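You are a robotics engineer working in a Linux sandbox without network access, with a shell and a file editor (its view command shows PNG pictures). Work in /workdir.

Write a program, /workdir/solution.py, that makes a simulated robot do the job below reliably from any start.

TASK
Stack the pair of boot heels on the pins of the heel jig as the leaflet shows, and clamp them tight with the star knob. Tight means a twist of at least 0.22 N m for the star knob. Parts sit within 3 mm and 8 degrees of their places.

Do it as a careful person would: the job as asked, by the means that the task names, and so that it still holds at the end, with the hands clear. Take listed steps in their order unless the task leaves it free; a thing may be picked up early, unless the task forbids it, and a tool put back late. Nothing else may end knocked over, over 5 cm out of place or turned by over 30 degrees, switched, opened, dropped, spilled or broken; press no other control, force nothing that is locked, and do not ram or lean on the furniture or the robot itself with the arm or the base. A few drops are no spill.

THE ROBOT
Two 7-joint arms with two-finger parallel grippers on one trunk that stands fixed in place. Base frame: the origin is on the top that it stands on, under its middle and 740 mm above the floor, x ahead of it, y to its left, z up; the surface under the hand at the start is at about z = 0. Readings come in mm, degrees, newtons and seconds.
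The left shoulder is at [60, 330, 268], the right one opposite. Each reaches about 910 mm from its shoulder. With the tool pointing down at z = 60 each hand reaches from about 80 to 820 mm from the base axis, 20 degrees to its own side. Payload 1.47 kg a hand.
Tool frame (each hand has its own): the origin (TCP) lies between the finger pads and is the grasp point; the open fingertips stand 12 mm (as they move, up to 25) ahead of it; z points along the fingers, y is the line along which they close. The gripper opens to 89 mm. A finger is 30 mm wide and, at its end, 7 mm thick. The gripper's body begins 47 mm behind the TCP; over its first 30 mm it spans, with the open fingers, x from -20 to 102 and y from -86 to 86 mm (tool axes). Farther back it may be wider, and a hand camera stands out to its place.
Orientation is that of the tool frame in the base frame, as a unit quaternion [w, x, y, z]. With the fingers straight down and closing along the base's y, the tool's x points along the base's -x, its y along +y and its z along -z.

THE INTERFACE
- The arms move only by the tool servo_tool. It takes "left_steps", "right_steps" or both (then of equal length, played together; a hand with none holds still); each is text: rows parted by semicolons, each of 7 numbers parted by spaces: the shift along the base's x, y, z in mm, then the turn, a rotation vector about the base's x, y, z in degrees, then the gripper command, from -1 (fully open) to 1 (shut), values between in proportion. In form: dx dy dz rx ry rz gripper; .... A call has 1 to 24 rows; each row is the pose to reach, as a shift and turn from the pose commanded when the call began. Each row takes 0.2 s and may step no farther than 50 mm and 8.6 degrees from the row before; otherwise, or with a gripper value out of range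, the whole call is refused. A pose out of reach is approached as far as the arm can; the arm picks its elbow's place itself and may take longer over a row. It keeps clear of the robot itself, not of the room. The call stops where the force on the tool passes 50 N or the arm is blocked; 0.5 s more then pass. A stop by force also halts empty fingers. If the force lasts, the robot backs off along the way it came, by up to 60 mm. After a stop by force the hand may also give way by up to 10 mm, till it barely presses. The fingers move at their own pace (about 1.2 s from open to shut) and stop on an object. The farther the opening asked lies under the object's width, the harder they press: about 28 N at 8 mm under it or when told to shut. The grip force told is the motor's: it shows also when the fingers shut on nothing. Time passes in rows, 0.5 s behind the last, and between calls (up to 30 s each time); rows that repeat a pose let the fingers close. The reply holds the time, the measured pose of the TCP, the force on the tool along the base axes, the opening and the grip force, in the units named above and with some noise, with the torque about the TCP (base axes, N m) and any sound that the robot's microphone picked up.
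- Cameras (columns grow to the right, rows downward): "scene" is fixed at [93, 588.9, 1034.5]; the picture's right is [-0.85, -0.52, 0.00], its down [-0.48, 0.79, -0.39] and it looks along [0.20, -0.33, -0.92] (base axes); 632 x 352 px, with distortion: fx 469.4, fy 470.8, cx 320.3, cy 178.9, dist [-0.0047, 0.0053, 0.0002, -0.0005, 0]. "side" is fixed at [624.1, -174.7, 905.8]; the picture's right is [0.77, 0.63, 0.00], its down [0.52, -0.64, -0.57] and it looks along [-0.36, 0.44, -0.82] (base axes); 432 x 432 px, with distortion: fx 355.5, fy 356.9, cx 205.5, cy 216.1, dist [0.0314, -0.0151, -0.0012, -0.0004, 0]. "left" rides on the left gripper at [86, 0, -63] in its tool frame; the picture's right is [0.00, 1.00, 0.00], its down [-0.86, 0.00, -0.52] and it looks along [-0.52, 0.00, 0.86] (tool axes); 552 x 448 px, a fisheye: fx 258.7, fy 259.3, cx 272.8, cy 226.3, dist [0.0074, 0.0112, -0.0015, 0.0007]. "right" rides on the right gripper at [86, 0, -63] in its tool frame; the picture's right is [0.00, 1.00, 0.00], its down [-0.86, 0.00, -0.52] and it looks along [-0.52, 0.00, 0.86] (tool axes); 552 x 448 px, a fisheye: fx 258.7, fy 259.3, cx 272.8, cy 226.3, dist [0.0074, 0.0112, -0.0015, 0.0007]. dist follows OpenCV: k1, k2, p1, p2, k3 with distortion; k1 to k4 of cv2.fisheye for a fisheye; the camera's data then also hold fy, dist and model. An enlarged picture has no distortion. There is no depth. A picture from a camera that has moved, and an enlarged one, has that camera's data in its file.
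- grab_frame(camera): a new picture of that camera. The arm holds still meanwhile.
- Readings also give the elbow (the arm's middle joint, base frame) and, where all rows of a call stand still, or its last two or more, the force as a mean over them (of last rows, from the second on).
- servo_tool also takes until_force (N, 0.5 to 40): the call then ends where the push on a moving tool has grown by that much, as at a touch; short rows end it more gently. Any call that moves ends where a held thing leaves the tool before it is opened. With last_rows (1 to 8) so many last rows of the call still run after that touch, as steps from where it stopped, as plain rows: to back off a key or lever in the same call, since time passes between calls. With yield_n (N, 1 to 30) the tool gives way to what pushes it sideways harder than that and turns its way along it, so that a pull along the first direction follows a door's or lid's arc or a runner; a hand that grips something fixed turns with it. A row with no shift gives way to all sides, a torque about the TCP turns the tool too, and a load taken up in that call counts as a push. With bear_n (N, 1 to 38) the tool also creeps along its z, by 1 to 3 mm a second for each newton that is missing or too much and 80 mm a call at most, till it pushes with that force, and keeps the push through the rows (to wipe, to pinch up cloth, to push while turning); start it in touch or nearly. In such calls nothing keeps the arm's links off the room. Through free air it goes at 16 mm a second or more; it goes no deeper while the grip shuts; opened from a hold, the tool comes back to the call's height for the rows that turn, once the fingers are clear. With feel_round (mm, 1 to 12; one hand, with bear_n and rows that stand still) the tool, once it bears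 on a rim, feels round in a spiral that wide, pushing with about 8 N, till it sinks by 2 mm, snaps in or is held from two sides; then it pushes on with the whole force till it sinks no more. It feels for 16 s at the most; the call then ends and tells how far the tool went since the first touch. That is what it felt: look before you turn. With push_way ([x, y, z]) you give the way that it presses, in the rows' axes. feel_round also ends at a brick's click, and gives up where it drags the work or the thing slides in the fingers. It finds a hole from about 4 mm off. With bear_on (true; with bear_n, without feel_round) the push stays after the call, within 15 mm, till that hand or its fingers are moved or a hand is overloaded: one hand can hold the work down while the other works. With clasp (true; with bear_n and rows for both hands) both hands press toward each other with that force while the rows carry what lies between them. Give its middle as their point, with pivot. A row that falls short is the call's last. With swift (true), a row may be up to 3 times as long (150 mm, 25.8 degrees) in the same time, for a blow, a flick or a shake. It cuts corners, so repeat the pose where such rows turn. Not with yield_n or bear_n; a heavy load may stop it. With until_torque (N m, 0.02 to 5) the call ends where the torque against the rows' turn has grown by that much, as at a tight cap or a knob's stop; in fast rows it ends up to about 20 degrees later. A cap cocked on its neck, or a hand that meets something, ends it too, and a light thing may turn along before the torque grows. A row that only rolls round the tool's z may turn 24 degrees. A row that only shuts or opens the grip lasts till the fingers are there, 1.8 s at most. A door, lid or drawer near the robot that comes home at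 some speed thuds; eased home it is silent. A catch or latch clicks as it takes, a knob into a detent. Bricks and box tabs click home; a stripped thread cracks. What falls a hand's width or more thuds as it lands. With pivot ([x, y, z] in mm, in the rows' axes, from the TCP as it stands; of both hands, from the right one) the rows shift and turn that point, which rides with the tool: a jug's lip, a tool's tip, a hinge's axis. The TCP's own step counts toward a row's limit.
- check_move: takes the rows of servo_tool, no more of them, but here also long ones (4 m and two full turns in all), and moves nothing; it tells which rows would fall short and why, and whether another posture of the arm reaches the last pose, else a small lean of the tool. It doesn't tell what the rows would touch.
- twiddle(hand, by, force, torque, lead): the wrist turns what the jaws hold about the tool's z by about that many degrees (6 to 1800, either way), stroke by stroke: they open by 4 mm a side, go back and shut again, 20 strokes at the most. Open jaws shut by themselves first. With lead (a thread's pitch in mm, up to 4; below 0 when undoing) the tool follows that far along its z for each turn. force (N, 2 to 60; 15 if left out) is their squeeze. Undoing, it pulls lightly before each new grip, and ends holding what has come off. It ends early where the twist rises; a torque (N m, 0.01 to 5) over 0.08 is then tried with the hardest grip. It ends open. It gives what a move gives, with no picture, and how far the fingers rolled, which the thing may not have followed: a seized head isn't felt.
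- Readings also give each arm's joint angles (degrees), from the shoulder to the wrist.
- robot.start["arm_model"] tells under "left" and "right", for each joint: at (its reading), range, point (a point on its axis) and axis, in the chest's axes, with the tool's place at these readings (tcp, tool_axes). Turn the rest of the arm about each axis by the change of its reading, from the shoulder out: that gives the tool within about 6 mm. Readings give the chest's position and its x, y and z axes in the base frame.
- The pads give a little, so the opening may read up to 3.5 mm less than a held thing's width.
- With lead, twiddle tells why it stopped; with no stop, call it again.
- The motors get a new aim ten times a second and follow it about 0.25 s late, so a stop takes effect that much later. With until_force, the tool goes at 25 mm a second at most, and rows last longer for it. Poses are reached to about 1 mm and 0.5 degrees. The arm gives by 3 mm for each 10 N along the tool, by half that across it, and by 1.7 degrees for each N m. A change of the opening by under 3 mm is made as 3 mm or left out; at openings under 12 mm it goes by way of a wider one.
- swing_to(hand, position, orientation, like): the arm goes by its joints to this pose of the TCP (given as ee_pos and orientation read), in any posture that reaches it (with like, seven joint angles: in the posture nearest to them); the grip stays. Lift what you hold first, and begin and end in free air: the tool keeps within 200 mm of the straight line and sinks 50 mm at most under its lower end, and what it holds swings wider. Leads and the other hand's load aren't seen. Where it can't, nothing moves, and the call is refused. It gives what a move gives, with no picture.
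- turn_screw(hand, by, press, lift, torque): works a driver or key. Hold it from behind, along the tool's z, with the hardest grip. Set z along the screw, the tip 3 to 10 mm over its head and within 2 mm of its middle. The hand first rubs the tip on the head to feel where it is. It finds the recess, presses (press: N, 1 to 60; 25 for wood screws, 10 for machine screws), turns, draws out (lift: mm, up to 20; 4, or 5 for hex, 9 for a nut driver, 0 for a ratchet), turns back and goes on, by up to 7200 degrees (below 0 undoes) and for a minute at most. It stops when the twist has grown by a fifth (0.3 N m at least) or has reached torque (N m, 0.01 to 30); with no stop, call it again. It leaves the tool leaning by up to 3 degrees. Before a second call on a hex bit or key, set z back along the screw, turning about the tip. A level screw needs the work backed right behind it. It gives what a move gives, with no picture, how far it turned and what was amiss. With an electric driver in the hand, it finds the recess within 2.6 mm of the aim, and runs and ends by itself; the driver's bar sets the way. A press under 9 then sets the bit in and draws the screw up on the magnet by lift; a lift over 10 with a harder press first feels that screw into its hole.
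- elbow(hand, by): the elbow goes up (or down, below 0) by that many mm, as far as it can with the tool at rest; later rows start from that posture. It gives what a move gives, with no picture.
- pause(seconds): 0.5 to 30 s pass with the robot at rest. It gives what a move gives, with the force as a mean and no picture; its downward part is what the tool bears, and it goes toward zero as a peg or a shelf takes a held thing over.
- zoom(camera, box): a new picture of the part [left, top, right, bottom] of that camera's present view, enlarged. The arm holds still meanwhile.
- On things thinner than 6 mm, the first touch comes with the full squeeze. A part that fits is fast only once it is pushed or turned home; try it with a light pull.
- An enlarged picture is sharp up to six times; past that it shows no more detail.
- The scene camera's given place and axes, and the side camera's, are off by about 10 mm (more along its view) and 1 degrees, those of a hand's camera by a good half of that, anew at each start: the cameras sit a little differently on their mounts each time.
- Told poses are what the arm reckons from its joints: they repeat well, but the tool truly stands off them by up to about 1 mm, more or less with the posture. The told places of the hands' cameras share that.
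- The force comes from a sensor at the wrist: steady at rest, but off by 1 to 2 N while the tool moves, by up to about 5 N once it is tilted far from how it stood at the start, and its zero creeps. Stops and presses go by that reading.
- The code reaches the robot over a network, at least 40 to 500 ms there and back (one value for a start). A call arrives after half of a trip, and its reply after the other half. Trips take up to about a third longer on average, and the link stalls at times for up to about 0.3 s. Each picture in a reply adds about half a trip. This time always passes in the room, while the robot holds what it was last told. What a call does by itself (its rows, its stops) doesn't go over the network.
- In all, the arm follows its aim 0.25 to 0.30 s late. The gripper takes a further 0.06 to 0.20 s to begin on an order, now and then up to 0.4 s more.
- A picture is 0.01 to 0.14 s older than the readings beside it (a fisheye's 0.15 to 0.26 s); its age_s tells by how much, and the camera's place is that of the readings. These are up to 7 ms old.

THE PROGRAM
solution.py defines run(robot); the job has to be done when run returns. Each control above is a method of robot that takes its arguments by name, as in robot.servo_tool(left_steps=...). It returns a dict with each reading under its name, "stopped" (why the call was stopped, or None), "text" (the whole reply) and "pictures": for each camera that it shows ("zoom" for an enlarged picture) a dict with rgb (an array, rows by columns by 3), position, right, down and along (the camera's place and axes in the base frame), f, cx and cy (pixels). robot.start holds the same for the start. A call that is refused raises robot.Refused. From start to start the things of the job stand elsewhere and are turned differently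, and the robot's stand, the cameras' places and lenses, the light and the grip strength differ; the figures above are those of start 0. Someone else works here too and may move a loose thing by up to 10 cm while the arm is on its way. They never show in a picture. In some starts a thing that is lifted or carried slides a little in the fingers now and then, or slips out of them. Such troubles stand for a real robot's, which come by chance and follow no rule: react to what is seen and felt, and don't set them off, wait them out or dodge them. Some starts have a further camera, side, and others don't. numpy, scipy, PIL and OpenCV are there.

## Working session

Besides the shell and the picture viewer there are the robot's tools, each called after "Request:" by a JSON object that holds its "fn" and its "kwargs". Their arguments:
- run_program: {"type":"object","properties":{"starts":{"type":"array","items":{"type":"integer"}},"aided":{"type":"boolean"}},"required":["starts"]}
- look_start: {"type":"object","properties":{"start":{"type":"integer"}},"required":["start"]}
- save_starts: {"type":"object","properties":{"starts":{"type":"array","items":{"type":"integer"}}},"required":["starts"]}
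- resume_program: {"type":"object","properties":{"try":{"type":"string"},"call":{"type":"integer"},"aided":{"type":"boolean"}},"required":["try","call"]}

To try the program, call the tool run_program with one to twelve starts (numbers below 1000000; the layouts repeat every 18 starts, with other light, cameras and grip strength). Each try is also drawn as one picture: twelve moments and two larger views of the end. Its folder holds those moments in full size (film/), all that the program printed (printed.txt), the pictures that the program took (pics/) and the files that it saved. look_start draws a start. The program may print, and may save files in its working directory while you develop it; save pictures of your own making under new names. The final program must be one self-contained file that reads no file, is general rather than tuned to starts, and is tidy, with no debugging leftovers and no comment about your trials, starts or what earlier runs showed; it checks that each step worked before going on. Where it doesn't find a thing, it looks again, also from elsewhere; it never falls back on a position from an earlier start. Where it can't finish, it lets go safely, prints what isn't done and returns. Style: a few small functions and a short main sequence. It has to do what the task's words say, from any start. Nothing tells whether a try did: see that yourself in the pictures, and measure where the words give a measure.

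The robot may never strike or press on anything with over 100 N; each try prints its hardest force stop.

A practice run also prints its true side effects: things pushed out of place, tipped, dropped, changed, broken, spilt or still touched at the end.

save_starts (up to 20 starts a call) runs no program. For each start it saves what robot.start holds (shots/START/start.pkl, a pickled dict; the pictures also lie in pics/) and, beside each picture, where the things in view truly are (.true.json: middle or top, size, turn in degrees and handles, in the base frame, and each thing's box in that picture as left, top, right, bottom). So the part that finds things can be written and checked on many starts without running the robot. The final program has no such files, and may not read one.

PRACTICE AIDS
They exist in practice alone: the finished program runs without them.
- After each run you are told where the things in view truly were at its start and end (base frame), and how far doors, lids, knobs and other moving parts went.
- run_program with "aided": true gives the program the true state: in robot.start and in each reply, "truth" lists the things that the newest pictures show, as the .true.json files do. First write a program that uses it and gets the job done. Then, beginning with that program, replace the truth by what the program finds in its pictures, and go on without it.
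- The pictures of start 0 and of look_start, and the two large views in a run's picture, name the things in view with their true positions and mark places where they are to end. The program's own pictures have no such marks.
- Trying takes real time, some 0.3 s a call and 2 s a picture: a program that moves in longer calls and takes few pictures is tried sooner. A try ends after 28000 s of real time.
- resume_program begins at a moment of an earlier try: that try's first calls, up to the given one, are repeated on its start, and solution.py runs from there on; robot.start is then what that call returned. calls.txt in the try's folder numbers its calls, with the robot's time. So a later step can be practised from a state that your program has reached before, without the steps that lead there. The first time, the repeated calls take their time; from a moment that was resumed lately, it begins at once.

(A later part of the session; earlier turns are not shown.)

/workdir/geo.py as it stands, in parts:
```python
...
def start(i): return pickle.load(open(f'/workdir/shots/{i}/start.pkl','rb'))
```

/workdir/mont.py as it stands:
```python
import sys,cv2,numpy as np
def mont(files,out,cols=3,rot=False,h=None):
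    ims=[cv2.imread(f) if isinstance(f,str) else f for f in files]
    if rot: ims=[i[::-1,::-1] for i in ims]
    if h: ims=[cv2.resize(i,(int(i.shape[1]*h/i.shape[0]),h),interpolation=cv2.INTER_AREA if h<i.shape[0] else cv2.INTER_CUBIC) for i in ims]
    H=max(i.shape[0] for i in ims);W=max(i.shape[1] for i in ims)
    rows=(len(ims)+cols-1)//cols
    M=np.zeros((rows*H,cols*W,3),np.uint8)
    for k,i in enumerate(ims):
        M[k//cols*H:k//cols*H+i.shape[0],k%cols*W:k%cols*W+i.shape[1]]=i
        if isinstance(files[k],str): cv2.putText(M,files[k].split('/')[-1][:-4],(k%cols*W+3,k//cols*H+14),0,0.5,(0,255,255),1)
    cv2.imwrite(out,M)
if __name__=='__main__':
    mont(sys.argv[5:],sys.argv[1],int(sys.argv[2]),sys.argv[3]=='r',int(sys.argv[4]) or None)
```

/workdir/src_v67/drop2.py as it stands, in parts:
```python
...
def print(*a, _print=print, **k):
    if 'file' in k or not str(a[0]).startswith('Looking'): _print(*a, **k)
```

Request:
{"fn": "run_program", "kwargs": {"starts": [182]}}

```text
start 182: the program ran to its end; ended at 735 s after 404 calls; force stops 0; side effects: none; picture: runs/070_start182/film.png
truly, at the start (base frame, mm): rubber top piece middle [263.0, 203.0, 25.0], turned -102.0 degrees; rubber top piece middle [260.0, -331.0, 25.0], turned -82.0 degrees; dark leather lift middle [157.0, 127.0, 24.0], turned -96.0 degrees; dark leather lift middle [252.0, -239.0, 24.0], turned -85.0 degrees; pale leather lift middle [171.0, 218.0, 24.0], turned -99.0 degrees; pale leather lift middle [351.0, -322.0, 24.0], turned -85.0 degrees; fibre seat lift middle [248.0, 113.0, 24.0], turned -99.0 degrees; fibre seat lift middle [343.0, -231.0, 24.0], turned -88.0 degrees; press plate middle [381.0, 13.0, 18.0], turned -68.0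 degrees; brass spacer middle [116.0, -107.0, 5.0], turned -159.0 degrees; star knob middle [136.0, -26.0, 14.0], turned -125.0 degrees; heel leaflet middle [574.0, -60.0, 133.0], turned -88.0 degrees; lift board middle [209.0, 165.0, 11.0], turned -99.0 degrees; wooden block middle [381.0, 13.0, 7.0], turned -68.0 degrees
truly, at the end (base frame, mm): rubber top piece middle [269.0, -17.0, 16.0], turned -90.0 degrees; rubber top piece middle [269.0, -103.0, 15.0], turned -90.0 degrees; dark leather lift middle [269.0, -17.0, 22.0], turned -90.0 degrees; dark leather lift middle [269.0, -103.0, 22.0], turned -89.0 degrees; pale leather lift middle [269.0, -17.0, 28.0], turned -90.0 degrees; pale leather lift middle [268.0, -103.0, 28.0], turned -90.0 degrees; fibre seat lift middle [268.0, -17.0, 34.0], turned -90.0 degrees; fibre seat lift middle [268.0, -103.0, 34.0], turned -90.0 degrees; press plate middle [269.0, -60.0, 41.0], turned -90.0 degrees; brass spacer middle [269.0, -60.0, 50.0], turned -178.0 degrees; star knob middle [268.0, -60.0, 68.0], turned -131.0 degrees
Looking again: the star knob is not where it was seen.
Both heels are stacked and clamped tight.
```

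```bash
cd /workdir && cp final_v67.py solution.py; grep -n -A28 -B12 STOPS runs/070_start182/dbg.txt | cut -c1-260 | head -120
```

```text
(no output)
```

```bash
cd /workdir && python - <<'EOF'
def load(r):
    L=[l.split() for l in open(f'runs/{r}/calls.txt') if l.strip()]
    t=[0]+[float(l[1]) for l in L]
    return [(int(l[0]),l[3],round(t[k+1]-t[k],1)) for k,l in enumerate(L)]
a,b=load('067_start182'),load('070_start182')
import difflib
key=lambda c:(c[1],round(c[2]/1.0))
sm=difflib.SequenceMatcher(None,[c[1] for c in a],[c[1] for c in b],autojunk=False)
for op,i1,i2,j1,j2 in sm.get_opcodes():
    if op=='equal':
        for x,y in zip(a[i1:i2],b[j1:j2]):
            if abs(x[2]-y[2])>0.45: print('  diff',x,y)
    else: print(op,a[i1:i2],b[j1:j2][:6])
print(a[285:])
EOF
tail -62 runs/070_start182/dbg.txt | cut -c1-200
```

```text
  diff (16, 'swing_to', 6.2) (16, 'swing_to', 5.2)
  diff (36, 'servo_tool', 1.4) (36, 'servo_tool', 4.0)
delete [(37, 'servo_tool', 3.7)] []
delete [(40, 'servo_tool', 1.4)] []
  diff (65, 'swing_to', 2.9) (63, 'swing_to', 1.9)
  diff (68, 'servo_tool', 4.8) (66, 'servo_tool', 4.0)
insert [] [(69, 'servo_tool', 1.4), (70, 'servo_tool', 1.1), (71, 'servo_tool', 1.1), (72, 'servo_tool', 2.2), (73, 'servo_tool', 1.1), (74, 'servo_tool', 1.8)]
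  diff (91, 'servo_tool', 3.8) (121, 'servo_tool', 3.3)
insert [] [(146, 'servo_tool', 1.2)]
insert [] [(152, 'servo_tool', 1.2)]
insert [] [(158, 'servo_tool', 2.1)]
  diff (126, 'servo_tool', 2.2) (159, 'servo_tool', 1.2)
  diff (127, 'servo_tool', 1.1) (160, 'servo_tool', 1.9)
  diff (145, 'servo_tool', 4.0) (178, 'servo_tool', 3.4)
insert [] [(181, 'pause', 1.2), (182, 'zoom', 0.2), (183, 'servo_tool', 1.4)]
  diff (148, 'servo_tool', 1.3) (184, 'servo_tool', 4.2)
delete [(151, 'servo_tool', 4.0), (152, 'pause', 1.2), (153, 'zoom', 0.2), (154, 'servo_tool', 1.4)] []
  diff (158, 'servo_tool', 1.9) (190, 'servo_tool', 1.2)
  diff (159, 'servo_tool', 1.2) (191, 'servo_tool', 1.9)
  diff (160, 'servo_tool', 1.9) (192, 'servo_tool', 1.2)
  diff (161, 'servo_tool', 1.6) (193, 'servo_tool', 2.1)
  diff (178, 'servo_tool', 3.9) (210, 'servo_tool', 3.2)
  diff (180, 'swing_to', 2.8) (212, 'swing_to', 2.3)
  diff (189, 'servo_tool', 2.1) (221, 'servo_tool', 1.5)
  diff (191, 'servo_tool', 2.6) (223, 'servo_tool', 1.9)
  diff (216, 'servo_tool', 1.2) (248, 'servo_tool', 1.9)
  diff (218, 'servo_tool', 1.1) (250, 'servo_tool', 1.7)
  diff (220, 'servo_tool', 1.1) (252, 'servo_tool', 1.7)
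delete [(221, 'servo_tool', 1.8), (222, 'servo_tool', 1.5), (223, 'servo_tool', 2.0), (224, 'pause', 1.2), (225, 'zoom', 0.2), (226, 'servo_tool', 1.5), (227, 'pause', 1.2), (228, 'zoom', 0.2), (229, 'servo_tool', 1.3), (230, 'servo_tool', 1.2), (231, 'servo_tool', 1.1), (232, 'servo_tool', 1.2), (233, 'servo_tool', 1.3), (234, 'servo_tool', 1.6), (235, 'servo_tool', 1.5), (236, 'pause', 1.2), (237, 'zoom', 0.2), (238, 'servo_tool', 3.6), (239, 'check_move', 0.3), (240, 'swing_to', 2.5), (241, 'pause', 1.2), (242, 'zoom', 0.2), (243, 'servo_tool', 1.4), (244, 'servo_tool', 4.6), (245, 'pause', 1.2), (246, 'zoom', 0.2), (247, 'servo_tool', 1.3), (248, 'servo_tool', 2.0), (249, 'servo_tool', 1.1), (250, 'servo_tool', 1.8), (251, 'servo_tool', 1.5), (252, 'servo_tool', 1.8)] []
  diff (273, 'servo_tool', 1.4) (273, 'servo_tool', 4.2)
delete [(274, 'servo_tool', 4.2)] []
delete [(277, 'servo_tool', 1.4), (278, 'servo_tool', 1.2), (279, 'servo_tool', 1.1), (280, 'servo_tool', 1.2)] []
  diff (307, 'servo_tool', 1.3) (302, 'servo_tool', 4.8)
delete [(308, 'servo_tool', 4.6)] []
delete [(311, 'servo_tool', 1.4), (312, 'servo_tool', 1.1)] []
  diff (329, 'servo_tool', 2.2) (321, 'servo_tool', 1.4)
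  diff (330, 'servo_tool', 1.3) (322, 'servo_tool', 5.4)
insert [] [(324, 'servo_tool', 1.3)]
insert [] [(336, 'pause', 3.1)]
insert [] [(338, 'swing_to', 2.4), (339, 'servo_tool', 1.8), (340, 'grab_frame', 0.2), (341, 'swing_to', 2.0), (342, 'grab_frame', 0.2), (343, 'swing_to', 4.6)]
  diff (370, 'servo_tool', 1.1) (387, 'servo_tool', 2.1)
delete [(371, 'servo_tool', 2.2)] []
  diff (375, 'servo_tool', 2.3) (391, 'servo_tool', 1.8)
  diff (381, 'servo_tool', 2.0) (397, 'servo_tool', 1.3)
[(286, 'servo_tool', 2.3), (287, 'pause', 1.2), (288, 'zoom', 0.2), (289, 'servo_tool', 1.7), (290, 'servo_tool', 1.2), (291, 'pause', 1.2), (292, 'zoom', 0.2), (293, 'servo_tool', 1.4), (294, 'servo_tool', 1.1), (295, 'servo_tool', 1.2), (296, 'servo_tool', 1.1), (297, 'servo_tool', 2.2), (298, 'servo_tool', 1.3), (299, 'servo_tool', 1.4), (300, 'pause', 1.4), (301, 'zoom', 0.2), (302, 'servo_tool', 4.6), (303, 'check_move', 0.3), (304, 'swing_to', 1.5), (305, 'pause', 1.2), (306, 'zoom', 0.2), (307, 'servo_tool', 1.3), (308, 'servo_tool', 4.6), (309, 'pause', 1.1), (310, 'zoom', 0.2), (311, 'servo_tool', 1.4), (312, 'servo_tool', 1.1), (313, 'servo_tool', 1.2), (314, 'servo_tool', 1.1), (315, 'servo_tool', 2.2), (316, 'servo_tool', 1.1), (317, 'servo_tool', 1.7), (318, 'servo_tool', 1.6), (319, 'servo_tool', 2.0), (320, 'pause', 1.1), (321, 'zoom', 0.3), (322, 'servo_tool', 1.3), (323, 'pause', 1.2), (324, 'zoom', 0.2), (325, 'servo_tool', 1.3), (326, 'servo_tool', 1.2), (327, 'servo_tool', 1.2), (328, 'servo_tool', 1.1), (329, 'servo_tool', 2.2), (330, 'servo_tool', 1.3), (331, 'servo_tool', 1.4), (332, 'pause', 1.2), (333, 'zoom', 0.2), (334, 'servo_tool', 3.3), (335, 'check_move', 0.2), (336, 'swing_to', 2.3), (337, 'pause', 1.2), (338, 'zoom', 0.2), (339, 'servo_tool', 1.4), (340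, 'servo_tool', 3.8), (341, 'pause', 1.2), (342, 'zoom', 0.2), (343, 'servo_tool', 1.4), (344, 'servo_tool', 1.1), (345, 'servo_tool', 1.2), (346, 'servo_tool', 1.1), (347, 'servo_tool', 2.6), (348, 'servo_tool', 1.1), (349, 'servo_tool', 1.8), (350, 'servo_tool', 1.6), (351, 'servo_tool', 2.7), (352, 'pause', 1.2), (353, 'zoom', 0.2), (354, 'servo_tool', 1.3), (355, 'pause', 1.3), (356, 'zoom', 0.2), (357, 'servo_tool', 1.4), (358, 'servo_tool', 1.1), (359, 'servo_tool', 1.2), (360, 'servo_tool', 1.1), (361, 'servo_tool', 1.4), (362, 'servo_tool', 1.7), (363, 'servo_tool', 1.2), (364, 'servo_tool', 1.2), (365, 'pause', 1.2), (366, 'zoom', 0.2), (367, 'pause', 1.3), (368, 'zoom', 0.2), (369, 'servo_tool', 1.8), (370, 'servo_tool', 1.1), (371, 'servo_tool', 2.2), (372, 'twiddle', 67.0), (373, 'twiddle', 64.1), (374, 'twiddle', 35.5), (375, 'servo_tool', 2.3), (376, 'servo_tool', 1.3), (377, 'servo_tool', 1.4), (378, 'servo_tool', 1.3), (379, 'servo_tool', 1.4), (380, 'servo_tool', 1.8), (381, 'servo_tool', 2.0), (382, 'servo_tool', 1.2), (383, 'servo_tool', 1.1), (384, 'servo_tool', 1.2), (385, 'pause', 1.2), (386, 'zoom', 0.2), (387, 'pause', 2.3), (388, 'swing_to', 2.5)]
244   345   feel left [-0.41  0.17  0.1 ] F [ 0.5 -0.2 -0.1]
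246   346   exam 0.98 [247.11 112.7   21.05] [ 0.18 -0.18  0.16  0.    0.    0.02] lean 0
248   350   feel left [ 0.24 -0.03 -1.06] F [ 0.4 -0.2  0. ]
250   353   grasp w 55.2
254   357   jig 0.88 [ 0.39  0.21 -0.51  0.    0.   -0.08]
257   360   inhand 0.98 [-0.11  0.44 -0.01 -0.5   0.21 -0.02] w 55.2
262   367   feel left [ 0.08 -0.12 -0.12] F [ 0.3 -0.2 -0.2]
266   371   seated True 0.89 [ 0.79 -0.01 -0.08 -0.01  0.02  0.33]
266   371 FIND press plate 1.02 [380.    13.55  14.  ] 112
270   380   plan right cost 14 w 52 head 112 tilt 0 seat 90
272   382   exam 0.95 [380.48  13.32  13.33] [-0.39 -0.37 -0.67  0.    0.   -0.09] lean 0
273   386   feel left [ 0.02  0.08 -0.15] F [0.7 0.  0. ]
275   387   exam 0.95 [380.4   13.3   13.45] [ 0.01  0.09  0.12  0.    0.   -0.02] lean 0
276   390   feel left [ 0.   -0.1  -0.26] F [ 0.5 -0.1  0. ]
278   392   grasp w 51.9
283   399   jig 0.84 [ 0.63  0.39 -0.18  0.    0.   -0.04]
287   403   inhand 0.83 [-0.42  1.41  0.05 -0.25  0.08  0.7 ] w 51.9
292   410   feel left [-0.19  0.96 -0.23] F [ 0.8 -0.1 -1.2]
296   414   seated True 0.69 [ 0.39 -0.78 -0.49 -0.26  0.02 -0.29]
296   414 FIND brass spacer 0.90 [ 114.   -106.45    0.  ] 15
299   421   plan right cost 5 w 24 head 75 tilt 0 seat 60
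301   422   exam 0.99 [ 115.06 -106.76   -0.81] [ 0.94 -0.58 -0.81  0.    0.    0.61] lean 0
302   427   feel left [-0.26  0.26 -0.44] F [ 0.8 -0.1  0.1]
304   428   exam 0.98 [ 115.02 -106.37   -0.48] [0.07 0.39 0.33 0.   0.   3.47] lean 0
307   433     stopped: stopped in row 6 (right hand): the force on the tool changed by as much as was asked; the commanded pose now lies on the row's line, as far along as t
307   433   feel left [0.08 0.17 2.13] F [0.6 0.1 1. ]
309   436   grasp w 24.0
313   441   jig 0.53 [ 1.91  0.32  1.57  0.    0.   -0.28]
316   444   inhand 0.97 [-1.03  0.51  0.57  0.23 -0.2   0.  ] w 24.0
321   450     stopped: stopped in row 4 (right hand): the force on the tool changed by as much as was asked; the commanded pose now lies on the row's line, as far along as t
321   450   feel left [ 1.04  0.63 20.72] F [ 0.7 -0.2  0.1]
322   455     stopped: stopped in row 2 (right hand): it sank and bears again, or is held from two sides; the commanded pose is now the measured one
326   459   seated True 0.86 [ 0.64  0.44 -0.52 -0.25 -0.01 -0.05]
326   459 FIND star knob 0.86 [136.   -26.18   0.  ] 55
329   465   plan right cost 22 w 40.5 head -5 tilt 6 seat 60
331   466   exam 0.91 [135.7  -26.51   0.18] [-0.44  0.05  0.18  0.    0.    0.82] lean 0
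333   472   feel left [0.59 0.44 0.2 ] F [ 0.8 -0.1  0.2]
335   473   !! examine the star knob is not where it was seen
335   473   !! grasp the star knob is not where it was seen
335   473   !! fetch the star knob is not where it was seen
352   499 survey ['right']
352   499 FIND star knob 0.82 [166.   -68.28   0.  ] 55
355   505   plan right cost 2 w 40.5 head -5 tilt 0 seat 60
357   506   exam 0.90 [165.53 -67.7    0.25] [ 0.21  0.72  0.25  0.    0.   -0.09] lean 0
358   510   feel left [ 0.17 -0.1  -0.27] F [ 0.9 -0.3  0.1]
360   512   exam 0.94 [165.73 -67.4    0.13] [ 0.35  0.01 -0.11  0.    0.   -0.36] lean 0
364   518   feel left [0.27 0.1  0.05] F [ 1.  -0.2  0.2]
366   521   grasp w 39.9
370   526   jig 0.54 [ 1.61  0.5   1.41  0.    0.   -0.32]
373   529   inhand 0.87 [ 1.18 -0.3  -0.21 -0.88 -0.   -0.04] w 39.9
378   536   feel left [-1.06  0.28 -0.69] F [-1.6 -0.6  0.5]
383   541   seated True 0.86 [ 0.63 -0.29  0.6   0.08 -0.18 -0.43]
385   542   exam 0.86 [267.1  -59.21  62.03] [ 0.66 -0.22  0.53  0.    0.   -0.39] lean 0
387   546   feel left [ 0.56 -0.    0.28] F [ 0.9 -0.3  0.3]
388   614     twiddle 1110.0 [267.4, -59.9, 88.7]
389   678     twiddle 900.0 [268.0, -60.1, 85.3]
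390   713     twiddle 205.0 [267.9, -59.9, 84.5]
390   713     stopped: the twist at the wrist rose to the torque asked for
399   727   TWIST True [ 0.   -0.06  0.31  0.29  0.34  0.38  0.66  0.62  0.48  0.  ]
402   730   seated True 0.91 [ 0.35 -0.81 -0.3  -0.49 -0.55  2.38]
402   730 DONE
404   734 END max left elbow 305.1
```

```bash
cd /workdir && cat > solution.py <<'EOF'
def run(robot):
    print(robot.start["stopped"])
    print([l for l in robot.start["text"].split("\n") if l.startswith(("right_ee", "right_ft", "stops", "right_grip"))])
    for _ in range(3):
        r = robot.twiddle(hand="right", by=1800, lead=1.25, torque=0.42)
        print([l for l in r["text"].split("\n") if not l.startswith(("left", "chest", "right_j", "right_el"))])
        if r["stopped"]:
            break
EOF
```

```text
(no output)
```

Request:
{"fn": "resume_program", "kwargs": {"try": "067_start182", "call": 371}}

```text
start 182: the program ran to its end; ended at 692 s after 3 calls; force stops 1, the hardest at 50 N; side effects: none; picture: runs/071_start182/film.png
truly, at the start (base frame, mm): rubber top piece middle [263.0, 203.0, 25.0], turned -102.0 degrees; rubber top piece middle [260.0, -331.0, 25.0], turned -82.0 degrees; dark leather lift middle [157.0, 127.0, 24.0], turned -96.0 degrees; dark leather lift middle [252.0, -239.0, 24.0], turned -85.0 degrees; pale leather lift middle [171.0, 218.0, 24.0], turned -99.0 degrees; pale leather lift middle [351.0, -322.0, 24.0], turned -85.0 degrees; fibre seat lift middle [248.0, 113.0, 24.0], turned -99.0 degrees; fibre seat lift middle [343.0, -231.0, 24.0], turned -88.0 degrees; press plate middle [381.0, 13.0, 18.0], turned -68.0 degrees; brass spacer middle [116.0, -107.0, 5.0], turned -159.0 degrees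; star knob middle [136.0, -26.0, 14.0], turned -125.0 degrees; heel leaflet middle [574.0, -60.0, 133.0], turned -88.0 degrees; lift board middle [209.0, 165.0, 11.0], turned -99.0 degrees; wooden block middle [381.0, 13.0, 7.0], turned -68.0 degrees
truly, at the end (base frame, mm): rubber top piece middle [268.0, -17.0, 16.0], turned -90.0 degrees; rubber top piece middle [269.0, -103.0, 15.0], turned -90.0 degrees; dark leather lift middle [269.0, -17.0, 22.0], turned -90.0 degrees; dark leather lift middle [269.0, -103.0, 22.0], turned -90.0 degrees; pale leather lift middle [268.0, -17.0, 28.0], turned -90.0 degrees; pale leather lift middle [269.0, -103.0, 28.0], turned -90.0 degrees; fibre seat lift middle [268.0, -17.0, 34.0], turned -90.0 degrees; fibre seat lift middle [268.0, -103.0, 34.0], turned -90.0 degrees; press plate middle [268.0, -59.0, 41.0], turned -90.0 degrees; brass spacer middle [269.0, -60.0, 50.0], turned 165.0 degrees; star knob middle [268.0, -60.0, 68.0], turned -122.0 degrees; wooden block middle [381.0, 13.0, 7.0], turned -68.0 degrees; lift board middle [301.0, -281.0, 11.0], turned -85.0 degrees; lift board middle [209.0, 165.0, 11.0], turned -99.0 degrees; heel leaflet middle [574.0, -60.0, 133.0], turned -88.0 degrees; hook punch middle [265.0, -452.0, 31.0], turned 90.0 degrees
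None
['right_ee_pos: [267.7, -59.4, 92.7]', 'right_ft_force: [0.9, -0.2, 0.0]', 'right_grip_width: 60.0', 'stops so far: 1, the hardest at 50 N']
['time_s: 589.8', 'right_ee_pos: [267.7, -59.4, 90.3]', 'right_orientation: [-0.002, -0.258, 0.966, -0.006]', 'right_ft_force: [1.1, -0.3, 0.0]', 'right_mean force: [0.87, -0.35, 0.03]', 'right_moment: [0.06, 0.14, -0.01]', 'right_grip_width: 58.8', 'right_grasp_force: 0.1', 'stops so far: 1, the hardest at 50 N', 'fingers rolled: 1110.0', 'strokes: 7']
['time_s: 656.2', 'right_ee_pos: [268.0, -59.4, 88.1]', 'right_orientation: [-0.002, -0.253, 0.968, -0.006]', 'right_ft_force: [1.1, -0.4, 0.1]', 'right_mean force: [0.92, -0.4, -0.02]', 'right_moment: [0.07, 0.14, -0.01]', 'right_grip_width: 60.0', 'right_grasp_force: 0.1', 'stops so far: 1, the hardest at 50 N', 'fingers rolled: 900.0', 'strokes: 6']
['time_s: 692.0', 'right_ee_pos: [268.1, -59.2, 87.8]', 'right_orientation: [0.008, 0.872, 0.489, -0.004]', 'right_ft_force: [0.9, -0.3, 0.1]', 'right_mean force: [0.92, 0.01, -0.01]', 'right_moment: [0.07, 0.12, -0.01]', 'right_grip_width: 60.0', 'right_grasp_force: 0.2', 'stops so far: 1, the hardest at 50 N', 'fingers rolled: 206.0', 'strokes: 4', 'stopped: the twist at the wrist rose to the torque asked for']
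```

```bash
cd /workdir && cp final_v67.py solution.py
```

```text
(no output)
```

```bash
cd /workdir && python - <<'EOF'
def load(r):
    L=[l.split() for l in open(f'runs/{r}/calls.txt') if l.strip()]
    t=[0]+[float(l[1]) for l in L]
    return [(int(l[0]),l[3],round(t[k+1]-t[k],1)) for k,l in enumerate(L)]
for r in ('067_start182','070_start182'):
    s=''
    for n,c,d in load(r):
        if c=='check_move': s+='\n%d:'%n
        elif c=='zoom': s+=' Z%d'%n
        elif c=='pause': pass
        elif c=='grab_frame': s+=' G'
        elif c=='swing_to': s+=' sw%.1f'%d
        else: s+=' %.1f'%d
    print(s);print()
EOF
```

```text
 sw3.8 sw6.3 G sw2.1 G sw4.6 G sw2.0 G sw1.8 G sw1.6 G sw4.1 G sw6.2 Z18 sw3.0 Z21 sw2.9 Z24 sw1.9 Z27 sw2.9 Z30 4.2
32: sw3.2 Z35 1.4 3.7 Z39 1.4 1.1 1.2 1.1 2.0 1.1 1.8 1.5 2.6 Z50 1.5 Z53 1.4 1.1 1.2 1.1 2.4 1.3 1.6 Z62 3.5
64: sw2.9 Z67 4.8 Z70 1.3 2.0 1.1 1.8 1.5 2.4 Z78 1.5 Z81 1.3 1.2 1.1 1.2 2.3 1.4 1.5 Z90 3.8
92: sw1.7 Z95 4.0 Z98 2.2 1.1 1.8 1.5 2.0 Z105 1.5 Z108 1.4 1.2 1.1 1.2 1.9 1.4 1.6 Z117 3.8
119: sw1.8 Z122 4.0 Z125 2.2 1.1 1.8 1.5 2.4 Z132 1.5 Z135 1.5 1.1 1.2 1.1 2.0 1.5 1.6 Z144 4.0
146: sw2.1 1.3 Z150 4.0 Z153 1.4 1.1 1.2 1.2 1.9 1.2 1.9 1.6 1.1 2.6 Z165 1.5 Z168 1.4 1.2 1.1 1.2 1.7 1.6 1.5 Z177 3.9
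179: sw2.8 Z182 2.2 4.1 Z186 2.2 1.2 2.1 1.5 2.6 Z193 1.5 Z196 1.4 1.2 1.1 1.2 1.6 1.6 1.5 Z205 3.1
207: sw2.2 Z210 2.1 4.0 Z214 1.3 1.2 1.2 1.1 2.0 1.1 1.8 1.5 2.0 Z225 1.5 Z228 1.3 1.2 1.1 1.2 1.3 1.6 1.5 Z237 3.6
239: sw2.5 Z242 1.4 4.6 Z246 1.3 2.0 1.1 1.8 1.5 1.8 Z254 1.6 Z257 1.4 1.1 1.2 1.1 1.4 1.3 1.6 Z266 4.6
268: sw3.2 1.2 Z272 1.4 4.2 Z276 1.4 1.2 1.1 1.2 2.1 1.2 1.8 1.5 1.2 2.3 Z288 1.7 1.2 Z292 1.4 1.1 1.2 1.1 2.2 1.3 1.4 Z301 4.6
303: sw1.5 Z306 1.3 4.6 Z310 1.4 1.1 1.2 1.1 2.2 1.1 1.7 1.6 2.0 Z321 1.3 Z324 1.3 1.2 1.2 1.1 2.2 1.3 1.4 Z333 3.3
335: sw2.3 Z338 1.4 3.8 Z342 1.4 1.1 1.2 1.1 2.6 1.1 1.8 1.6 2.7 Z353 1.3 Z356 1.4 1.1 1.2 1.1 1.4 1.7 1.2 1.2 Z366 Z368 1.8 1.1 2.2 67.0 64.1 35.5 2.3 1.3 1.4 1.3 1.4 1.8 2.0 1.2 1.1 1.2 Z386 sw2.5

 sw3.8 sw6.2 G sw2.0 G sw4.6 G sw2.0 G sw1.8 G sw1.6 G sw4.1 G sw5.2 Z18 sw2.9 Z21 sw2.9 Z24 sw1.9 Z27 sw2.9 Z30 3.8
32: sw3.2 Z35 4.0 Z38 1.3 1.2 1.1 1.9 1.2 1.7 1.6 2.5 Z48 1.5 Z51 1.4 1.2 1.1 1.2 2.3 1.4 1.5 Z60 3.2
62: sw1.9 Z65 4.0 Z68 1.4 1.1 1.1 2.2 1.1 1.8 1.5 2.4 Z78 1.5 Z81 1.4 1.1 1.2 1.1 2.4 1.3 1.6 1.1 Z91 3.6
93: sw1.8 Z96 4.0 Z99 1.4 1.1 2.0 1.1 1.8 1.5 2.0 Z108 1.5 Z111 1.4 1.2 1.1 1.2 2.0 1.3 1.6 Z120 3.3
122: sw1.9 Z125 4.0 Z128 2.2 1.2 1.7 1.6 2.1 Z135 1.6 Z138 1.5 1.1 1.2 1.1 2.0 1.6 1.5 1.2 Z148 3.6
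150: sw2.2 1.2 Z154 4.0 Z157 2.1 1.2 1.9 1.6 1.1 2.6 Z165 1.6 Z168 1.4 1.1 1.2 1.1 1.8 1.3 1.6 Z177 3.4
179: sw2.0 Z182 1.4 4.2 Z186 1.3 1.2 1.1 1.2 1.9 1.2 2.1 1.5 2.6 Z197 1.5 Z200 1.4 1.1 1.2 1.1 1.8 1.3 1.6 Z209 3.2
211: sw2.3 Z214 2.1 3.8 Z218 2.1 1.2 1.5 1.6 1.9 Z225 1.6 Z228 1.4 1.1 1.2 1.1 1.4 1.3 1.6 Z237 3.4
239: sw2.4 Z242 2.2 3.8 Z246 1.4 1.9 1.2 1.7 1.6 1.7 Z254 1.6 Z257 1.4 1.2 1.1 1.2 1.3 1.6 1.5 Z266 4.3
268: sw3.1 1.2 Z272 4.2 Z275 2.4 1.2 1.7 1.6 1.1 2.4 Z283 1.7 1.2 Z287 1.5 1.1 1.1 1.2 2.1 1.4 1.4 Z296 4.4
298: sw1.8 Z301 4.8 Z304 1.3 1.1 2.2 1.2 1.7 1.5 2.2 Z313 1.3 Z316 1.4 1.2 1.1 1.2 1.4 5.4 1.4 1.3 Z326 3.0
328: sw2.2 Z331 1.4 3.8 Z335 1.3 sw2.4 1.8 G sw2.0 G sw4.6 G sw2.1 G sw1.8 G sw1.6 G sw4.2 G 3.2
354: sw2.3 Z357 4.0 Z360 1.4 1.1 1.2 2.5 1.2 1.7 1.6 2.7 Z370 1.3 Z373 1.4 1.2 1.1 1.2 1.3 1.6 1.1 1.2 Z383 Z385 1.8 2.1 67.3 63.8 35.3 1.8 1.3 1.8 1.7 1.8 1.5 1.3 1.4 1.5 1.4 Z402 sw2.3
```

```bash
cd /workdir && cat > solution.py <<'EOF'
def run(robot):
    print(robot.start["stopped"])
    print([l for l in robot.start["text"].split("\n") if l.startswith(("right_ee", "right_ft", "stop", "right_grip"))])
EOF
```

```text
(no output)
```

Request:
{"fn": "resume_program", "kwargs": {"try": "067_start182", "call": 329}}

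```text
start 182: the program ran to its end; ended at 468 s after 0 calls; force stops 1, the hardest at 50 N; side effects: heel spacer is still touched; picture: runs/072_start182/film.png
truly, at the start (base frame, mm): rubber top piece middle [263.0, 203.0, 25.0], turned -102.0 degrees; rubber top piece middle [260.0, -331.0, 25.0], turned -82.0 degrees; dark leather lift middle [157.0, 127.0, 24.0], turned -96.0 degrees; dark leather lift middle [252.0, -239.0, 24.0], turned -85.0 degrees; pale leather lift middle [171.0, 218.0, 24.0], turned -99.0 degrees; pale leather lift middle [351.0, -322.0, 24.0], turned -85.0 degrees; fibre seat lift middle [248.0, 113.0, 24.0], turned -99.0 degrees; fibre seat lift middle [343.0, -231.0, 24.0], turned -88.0 degrees; press plate middle [381.0, 13.0, 18.0], turned -68.0 degrees; brass spacer middle [116.0, -107.0, 5.0], turned -159.0 degrees; star knob middle [136.0, -26.0, 14.0], turned -125.0 degrees; heel leaflet middle [574.0, -60.0, 133.0], turned -88.0 degrees; lift board middle [209.0, 165.0, 11.0], turned -99.0 degrees; wooden block middle [381.0, 13.0, 7.0], turned -68.0 degrees
truly, at the end (base frame, mm): rubber top piece middle [268.0, -17.0, 15.0], turned -90.0 degrees; rubber top piece middle [269.0, -103.0, 15.0], turned -90.0 degrees; dark leather lift middle [269.0, -17.0, 22.0], turned -90.0 degrees; dark leather lift middle [269.0, -103.0, 22.0], turned -90.0 degrees; pale leather lift middle [268.0, -17.0, 28.0], turned -90.0 degrees; pale leather lift middle [269.0, -103.0, 28.0], turned -90.0 degrees; fibre seat lift middle [268.0, -17.0, 34.0], turned -90.0 degrees; fibre seat lift middle [268.0, -103.0, 34.0], turned -90.0 degrees; press plate middle [268.0, -59.0, 41.0], turned -90.0 degrees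; brass spacer middle [269.0, -60.0, 52.0], turned 169.0 degrees; star knob middle [136.0, -26.0, 14.0], turned -125.0 degrees; wooden block middle [381.0, 13.0, 7.0], turned -68.0 degrees; lift board middle [301.0, -281.0, 11.0], turned -85.0 degrees; lift board middle [209.0, 165.0, 11.0], turned -99.0 degrees; heel leaflet middle [574.0, -60.0, 133.0], turned -88.0 degrees; hook punch middle [265.0, -452.0, 31.0], turned 90.0 degrees
None
['right_ee_pos: [268.8, -59.8, 74.1]', 'right_ft_force: [1.1, -0.3, -0.2]', 'right_grip_width: 23.7', 'stops so far: 1, the hardest at 50 N']
```

```bash
cd /workdir && cp final_v67.py solution.py
```

```text
(no output)
```

```bash
cd /workdir && cat > solution.py <<'EOF'
def run(robot):
    print(robot.start["stopped"])
    print([l for l in robot.start["text"].split("\n") if l.startswith(("right_ee", "right_ft", "stop", "right_grip"))])
EOF
```

```text
(no output)
```

Request:
{"fn": "resume_program", "kwargs": {"try": "067_start182", "call": 159}}

```text
start 182: the program ran to its end; ended at 233 s after 0 calls; force stops 0; side effects: none; picture: runs/073_start182/film.png
truly, at the start (base frame, mm): rubber top piece middle [263.0, 203.0, 25.0], turned -102.0 degrees; rubber top piece middle [260.0, -331.0, 25.0], turned -82.0 degrees; dark leather lift middle [157.0, 127.0, 24.0], turned -96.0 degrees; dark leather lift middle [252.0, -239.0, 24.0], turned -85.0 degrees; pale leather lift middle [171.0, 218.0, 24.0], turned -99.0 degrees; pale leather lift middle [351.0, -322.0, 24.0], turned -85.0 degrees; fibre seat lift middle [248.0, 113.0, 24.0], turned -99.0 degrees; fibre seat lift middle [343.0, -231.0, 24.0], turned -88.0 degrees; press plate middle [381.0, 13.0, 18.0], turned -68.0 degrees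; brass spacer middle [116.0, -107.0, 5.0], turned -159.0 degrees; star knob middle [136.0, -26.0, 14.0], turned -125.0 degrees; heel leaflet middle [574.0, -60.0, 133.0], turned -88.0 degrees; lift board middle [209.0, 165.0, 11.0], turned -99.0 degrees; wooden block middle [381.0, 13.0, 7.0], turned -68.0 degrees
truly, at the end (base frame, mm): rubber top piece middle [268.0, -17.0, 16.0], turned -90.0 degrees; rubber top piece middle [269.0, -103.0, 16.0], turned -90.0 degrees; dark leather lift middle [269.0, -17.0, 22.0], turned -90.0 degrees; dark leather lift middle [269.0, -103.0, 22.0], turned -90.0 degrees; pale leather lift middle [171.0, 218.0, 24.0], turned -99.0 degrees; pale leather lift middle [351.0, -322.0, 24.0], turned -85.0 degrees; fibre seat lift middle [248.0, 113.0, 24.0], turned -99.0 degrees; fibre seat lift middle [343.0, -231.0, 24.0], turned -88.0 degrees; press plate middle [381.0, 13.0, 18.0], turned -68.0 degrees; brass spacer middle [116.0, -107.0, 5.0], turned -159.0 degrees; star knob middle [136.0, -26.0, 14.0], turned -125.0 degrees; lift board middle [301.0, -281.0, 11.0], turned -85.0 degrees; die spring middle [371.0, -452.0, 31.0], turned 90.0 degrees; nylon collar middle [315.0, -452.0, 14.0], turned 90.0 degrees; hook punch middle [265.0, -452.0, 31.0], turned 90.0 degrees; die spring middle [371.0, -512.0, 31.0], turned 90.0 degrees
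None
['right_ee_pos: [372.8, -320.2, 39.0]', 'right_ft_force: [0.3, -0.1, -0.1]', 'right_grip_width: 66.0']
```

```bash
cd /workdir && cp final_v67.py solution.py
```

```text
(no output)
```

```bash
cd /workdir && cat > solution.py <<'EOF'
def run(robot):
    print(robot.start["stopped"])
    print([l for l in robot.start["text"].split("\n") if l.startswith(("right_ee", "right_ft", "stop", "right_grip"))])
EOF
```

```text
(no output)
```

Request:
{"fn": "resume_program", "kwargs": {"try": "067_start182", "call": 281}}

```text
start 182: the program ran to its end; ended at 404 s after 0 calls; force stops 0; side effects: none; picture: runs/074_start182/film.png
truly, at the start (base frame, mm): rubber top piece middle [263.0, 203.0, 25.0], turned -102.0 degrees; rubber top piece middle [260.0, -331.0, 25.0], turned -82.0 degrees; dark leather lift middle [157.0, 127.0, 24.0], turned -96.0 degrees; dark leather lift middle [252.0, -239.0, 24.0], turned -85.0 degrees; pale leather lift middle [171.0, 218.0, 24.0], turned -99.0 degrees; pale leather lift middle [351.0, -322.0, 24.0], turned -85.0 degrees; fibre seat lift middle [248.0, 113.0, 24.0], turned -99.0 degrees; fibre seat lift middle [343.0, -231.0, 24.0], turned -88.0 degrees; press plate middle [381.0, 13.0, 18.0], turned -68.0 degrees; brass spacer middle [116.0, -107.0, 5.0], turned -159.0 degrees; star knob middle [136.0, -26.0, 14.0], turned -125.0 degrees; heel leaflet middle [574.0, -60.0, 133.0], turned -88.0 degrees; lift board middle [209.0, 165.0, 11.0], turned -99.0 degrees; wooden block middle [381.0, 13.0, 7.0], turned -68.0 degrees
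truly, at the end (base frame, mm): rubber top piece middle [268.0, -17.0, 16.0], turned -90.0 degrees; rubber top piece middle [269.0, -103.0, 16.0], turned -90.0 degrees; dark leather lift middle [269.0, -17.0, 22.0], turned -90.0 degrees; dark leather lift middle [269.0, -103.0, 22.0], turned -90.0 degrees; pale leather lift middle [268.0, -17.0, 28.0], turned -90.0 degrees; pale leather lift middle [269.0, -103.0, 28.0], turned -90.0 degrees; fibre seat lift middle [268.0, -17.0, 34.0], turned -90.0 degrees; fibre seat lift middle [268.0, -103.0, 34.0], turned -90.0 degrees; press plate middle [381.0, 13.0, 18.0], turned -68.0 degrees; brass spacer middle [116.0, -107.0, 5.0], turned -159.0 degrees; star knob middle [136.0, -26.0, 14.0], turned -125.0 degrees; wooden block middle [381.0, 13.0, 7.0], turned -68.0 degrees; heel leaflet middle [574.0, -60.0, 133.0], turned -88.0 degrees; lift board middle [209.0, 165.0, 11.0], turned -99.0 degrees; lift board middle [301.0, -281.0, 11.0], turned -85.0 degrees
None
['right_ee_pos: [380.9, 13.0, 26.7]', 'right_ft_force: [0.6, -0.2, 0.1]', 'right_grip_width: 64.8']
```

```bash
cd /workdir && cp final_v67.py solution.py
```

```text
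(no output)
```

```bash
cd /workdir && cat > solution.py <<'EOF'
def run(robot):
    print(robot.start["stopped"])
    print([l for l in robot.start["text"].split("\n") if l.startswith(("right_ee", "right_ft", "stop", "right_grip"))])
EOF
```

```text
(no output)
```

Request:
{"fn": "resume_program", "kwargs": {"try": "067_start182", "call": 315}}

```text
start 182: the program ran to its end; ended at 450 s after 0 calls; force stops 1, the hardest at 50 N; side effects: none; picture: runs/075_start182/film.png
truly, at the start (base frame, mm): rubber top piece middle [263.0, 203.0, 25.0], turned -102.0 degrees; rubber top piece middle [260.0, -331.0, 25.0], turned -82.0 degrees; dark leather lift middle [157.0, 127.0, 24.0], turned -96.0 degrees; dark leather lift middle [252.0, -239.0, 24.0], turned -85.0 degrees; pale leather lift middle [171.0, 218.0, 24.0], turned -99.0 degrees; pale leather lift middle [351.0, -322.0, 24.0], turned -85.0 degrees; fibre seat lift middle [248.0, 113.0, 24.0], turned -99.0 degrees; fibre seat lift middle [343.0, -231.0, 24.0], turned -88.0 degrees; press plate middle [381.0, 13.0, 18.0], turned -68.0 degrees; brass spacer middle [116.0, -107.0, 5.0], turned -159.0 degrees; star knob middle [136.0, -26.0, 14.0], turned -125.0 degrees; heel leaflet middle [574.0, -60.0, 133.0], turned -88.0 degrees; lift board middle [209.0, 165.0, 11.0], turned -99.0 degrees; wooden block middle [381.0, 13.0, 7.0], turned -68.0 degrees
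truly, at the end (base frame, mm): rubber top piece middle [268.0, -17.0, 15.0], turned -90.0 degrees; rubber top piece middle [269.0, -103.0, 15.0], turned -90.0 degrees; dark leather lift middle [269.0, -17.0, 22.0], turned -90.0 degrees; dark leather lift middle [269.0, -103.0, 22.0], turned -90.0 degrees; pale leather lift middle [268.0, -17.0, 28.0], turned -90.0 degrees; pale leather lift middle [269.0, -103.0, 28.0], turned -90.0 degrees; fibre seat lift middle [268.0, -17.0, 34.0], turned -90.0 degrees; fibre seat lift middle [268.0, -103.0, 34.0], turned -90.0 degrees; press plate middle [268.0, -59.0, 41.0], turned -90.0 degrees; brass spacer middle [116.0, -107.0, 5.0], turned -159.0 degrees; star knob middle [136.0, -26.0, 14.0], turned -125.0 degrees; lift board middle [301.0, -281.0, 11.0], turned -85.0 degrees; lift board middle [209.0, 165.0, 11.0], turned -99.0 degrees; wooden block middle [381.0, 13.0, 7.0], turned -68.0 degrees; eyelet die middle [211.0, -452.0, 22.0], turned 90.0 degrees; hook punch middle [265.0, -452.0, 31.0], turned 90.0 degrees
stopped in row 6 (right hand): the force on the tool passed its limit at 50 N (the readings are from after the stop); the commanded pose is now the measured one
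['right_ee_pos: [114.6, -106.2, 24.8]', 'right_ft_force: [0.7, 0.2, 0.7]', 'right_grip_width: 35.7', 'stops so far: 1, the hardest at 50 N', 'stopped in row 6 (right hand): the force on the tool passed its limit at 50 N (the readings are from after the stop); the commanded pose is now the measured one']
```

```bash
cd /workdir && cp final_v67.py solution.py
```

```text
(no output)
```

```bash
cd /workdir && P=runs/070_start182; python mont.py m3.png 3 n 448 $P/fit_283.jpg $P/fit_313.jpg $P/fit_316.jpg $P/fit_326.jpg $P/fit_370.jpg $P/fit_373.jpg; grep -h -B4 -A4 "  jig 0" runs/0[5-7]*/dbg.txt | awk '/FIND|plan/{next} /grasp w/{w=$5} /  jig /{print w, $0}' | awk '$1<45' | sort -k5 -n | head -60
```

```text
24.0 313   441   jig 0.53 [ 1.91  0.32  1.57  0.    0.   -0.28]
40.0  94   730   jig 0.53 [ 0.91  0.82  1.56  0.    0.   -0.08]
39.9 370   526   jig 0.54 [ 1.61  0.5   1.41  0.    0.   -0.32]
23.0  60   675   jig 0.77 [-0.14 -0.55  0.45  0.    0.   -0.01]
```

View /workdir/m3.png

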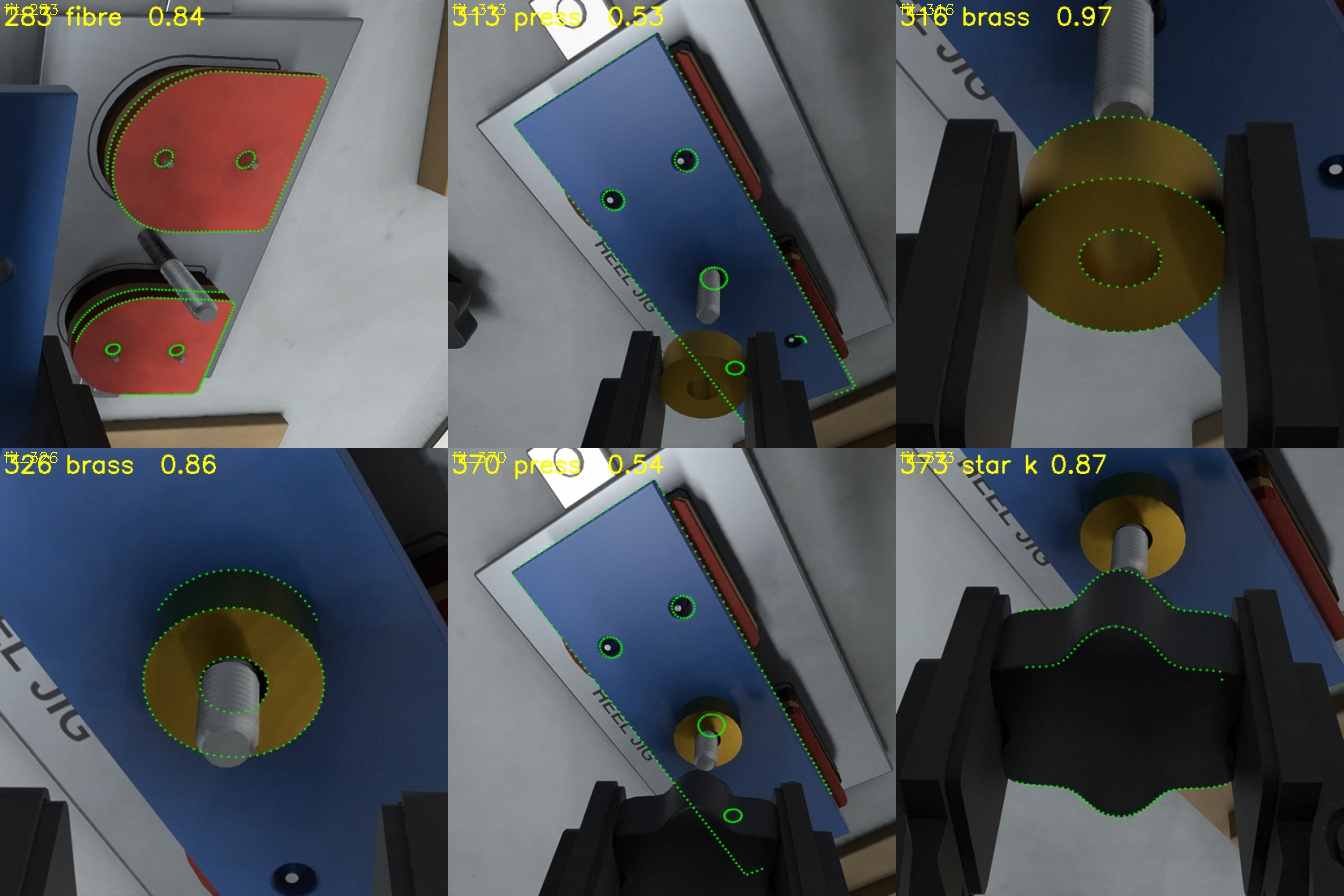

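```bash
cd /workdir && python - <<'EOF'
import glob,re,numpy as np,collections
R=[]
for f in sorted(glob.glob('runs/*/dbg.txt')):
    n=int(f.split('/')[1][:3])
    if n<20: continue
    part=None
    for l in open(f):
        m=re.search(r'FIND (\w+)',l)
        if m: part=m.group(1)
        m=re.search(r'  jig ([\d.]+) \[(.*)\]',l)
        if m:
            v=np.array(m.group(2).split(),float); R.append((part,float(m.group(1)),np.hypot(*v[:2]),v[2],f))
print(len(R))
for name,sel in (('lifts',lambda p:p not in('press','brass','star')),('plate',lambda p:p=='press'),('spacer/knob',lambda p:p in('brass','star'))):
    for lo,hi in ((0,.5),(.5,.55),(.55,.6),(.6,.65),(.65,.7),(.7,.8),(.8,1.01)):
        d=np.array([r[2] for r in R if sel(r[0]) and lo<=r[1]<hi])
        if len(d): print(name,lo,hi,len(d),'median %.2f p90 %.2f max %.2f'%(np.median(d),np.percentile(d,90),d.max()))
EOF
```

```text
725
lifts 0 0.5 40 median 0.00 p90 0.00 max 0.00
lifts 0.5 0.55 3 median 0.98 p90 1.23 max 1.30
lifts 0.55 0.6 6 median 0.33 p90 0.56 max 0.67
lifts 0.6 0.65 3 median 0.62 p90 0.68 max 0.69
lifts 0.65 0.7 2 median 0.68 p90 0.84 max 0.88
lifts 0.7 0.8 79 median 0.46 p90 0.82 max 1.38
lifts 0.8 1.01 426 median 0.37 p90 0.79 max 1.32
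plate 0.6 0.65 2 median 0.61 p90 0.75 max 0.79
plate 0.65 0.7 1 median 0.78 p90 0.78 max 0.78
plate 0.7 0.8 23 median 0.59 p90 1.13 max 1.99
plate 0.8 1.01 32 median 0.56 p90 0.78 max 1.30
spacer/knob 0.5 0.55 15 median 1.79 p90 2.02 max 2.18
spacer/knob 0.55 0.6 45 median 1.09 p90 1.66 max 2.04
spacer/knob 0.6 0.65 28 median 1.01 p90 1.53 max 1.93
spacer/knob 0.65 0.7 5 median 0.75 p90 1.22 max 1.39
spacer/knob 0.7 0.8 11 median 0.66 p90 0.77 max 1.19
spacer/knob 0.8 1.01 4 median 0.59 p90 0.86 max 0.94
```

```bash
cd /workdir && python - <<'EOF'
import glob,re,numpy as np,collections
rows=[]
for f in sorted(glob.glob('runs/*/dbg.txt')):
    n=int(f.split('/')[1][:3])
    if n<20: continue
    cur=None;part=None
    for l in open(f):
        m=re.search(r'FIND (\w+)',l)
        if m: part=m.group(1); cur=None
        m=re.search(r'  jig ([\d.]+) \[(.*)\]',l)
        if m:
            cur=dict(part=part,score=float(m.group(1)),off=np.array(m.group(2).split(),float),spiral=0,f=f,end=None); rows.append(cur)
        if cur:
            if 'sank' in l or 'felt' in l or 'feel_round' in l or 'held from' in l: cur['spiral']+=1
            m=re.search(r'seated True [\d.]+ \[(.*)\]',l)
            if m and cur['end'] is None: cur['end']=np.array(m.group(1).split(),float)
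for p in sorted({r['part'] for r in rows}):
    S=[r for r in rows if r['part']==p]
    print(p,len(S),'spirals',sum(r['spiral']>0 for r in S),[(r['score'],round(float(np.hypot(*r['off'][:2])),1)) for r in S if r['spiral']])
for p in ('brass','star'):
    S=[r for r in rows if r['part']==p and r['end'] is not None]
    print(p,'jig off mean',np.mean([r['off'][:3] for r in S],0).round(2),'sd',np.std([r['off'][:3] for r in S],0).round(2))
EOF
```

```text
brass 57 spirals 12 [(0.63, 1.6), (0.68, 0.3), (0.54, 1.9), (0.55, 1.7), (0.5, 2.0), (0.53, 1.8), (0.54, 1.8), (0.66, 1.4), (0.58, 1.6), (0.59, 1.3), (0.57, 1.0), (0.53, 1.9)]
dark 145 spirals 3 [(0.26, 0.0), (0.71, 1.2), (0.83, 1.0)]
fibre 124 spirals 3 [(0.8, 0.5), (0.89, 0.4), (0.87, 0.8)]
pale 155 spirals 1 [(0.75, 0.8)]
press 58 spirals 1 [(0.85, 0.8)]
rubber 135 spirals 1 [(0.56, 0.1)]
star 51 spirals 12 [(0.57, 1.2), (0.56, 0.8), (0.67, 0.7), (0.58, 1.5), (0.56, 1.7), (0.52, 2.0), (0.6, 1.3), (0.55, 1.8), (0.61, 1.7), (0.61, 0.1), (0.53, 2.2), (0.6, 1.3)]
brass jig off mean [0.72 0.17 0.5 ] sd [0.67 0.53 0.89]
star jig off mean [0.9  0.25 0.76] sd [0.62 0.47 0.63]
```

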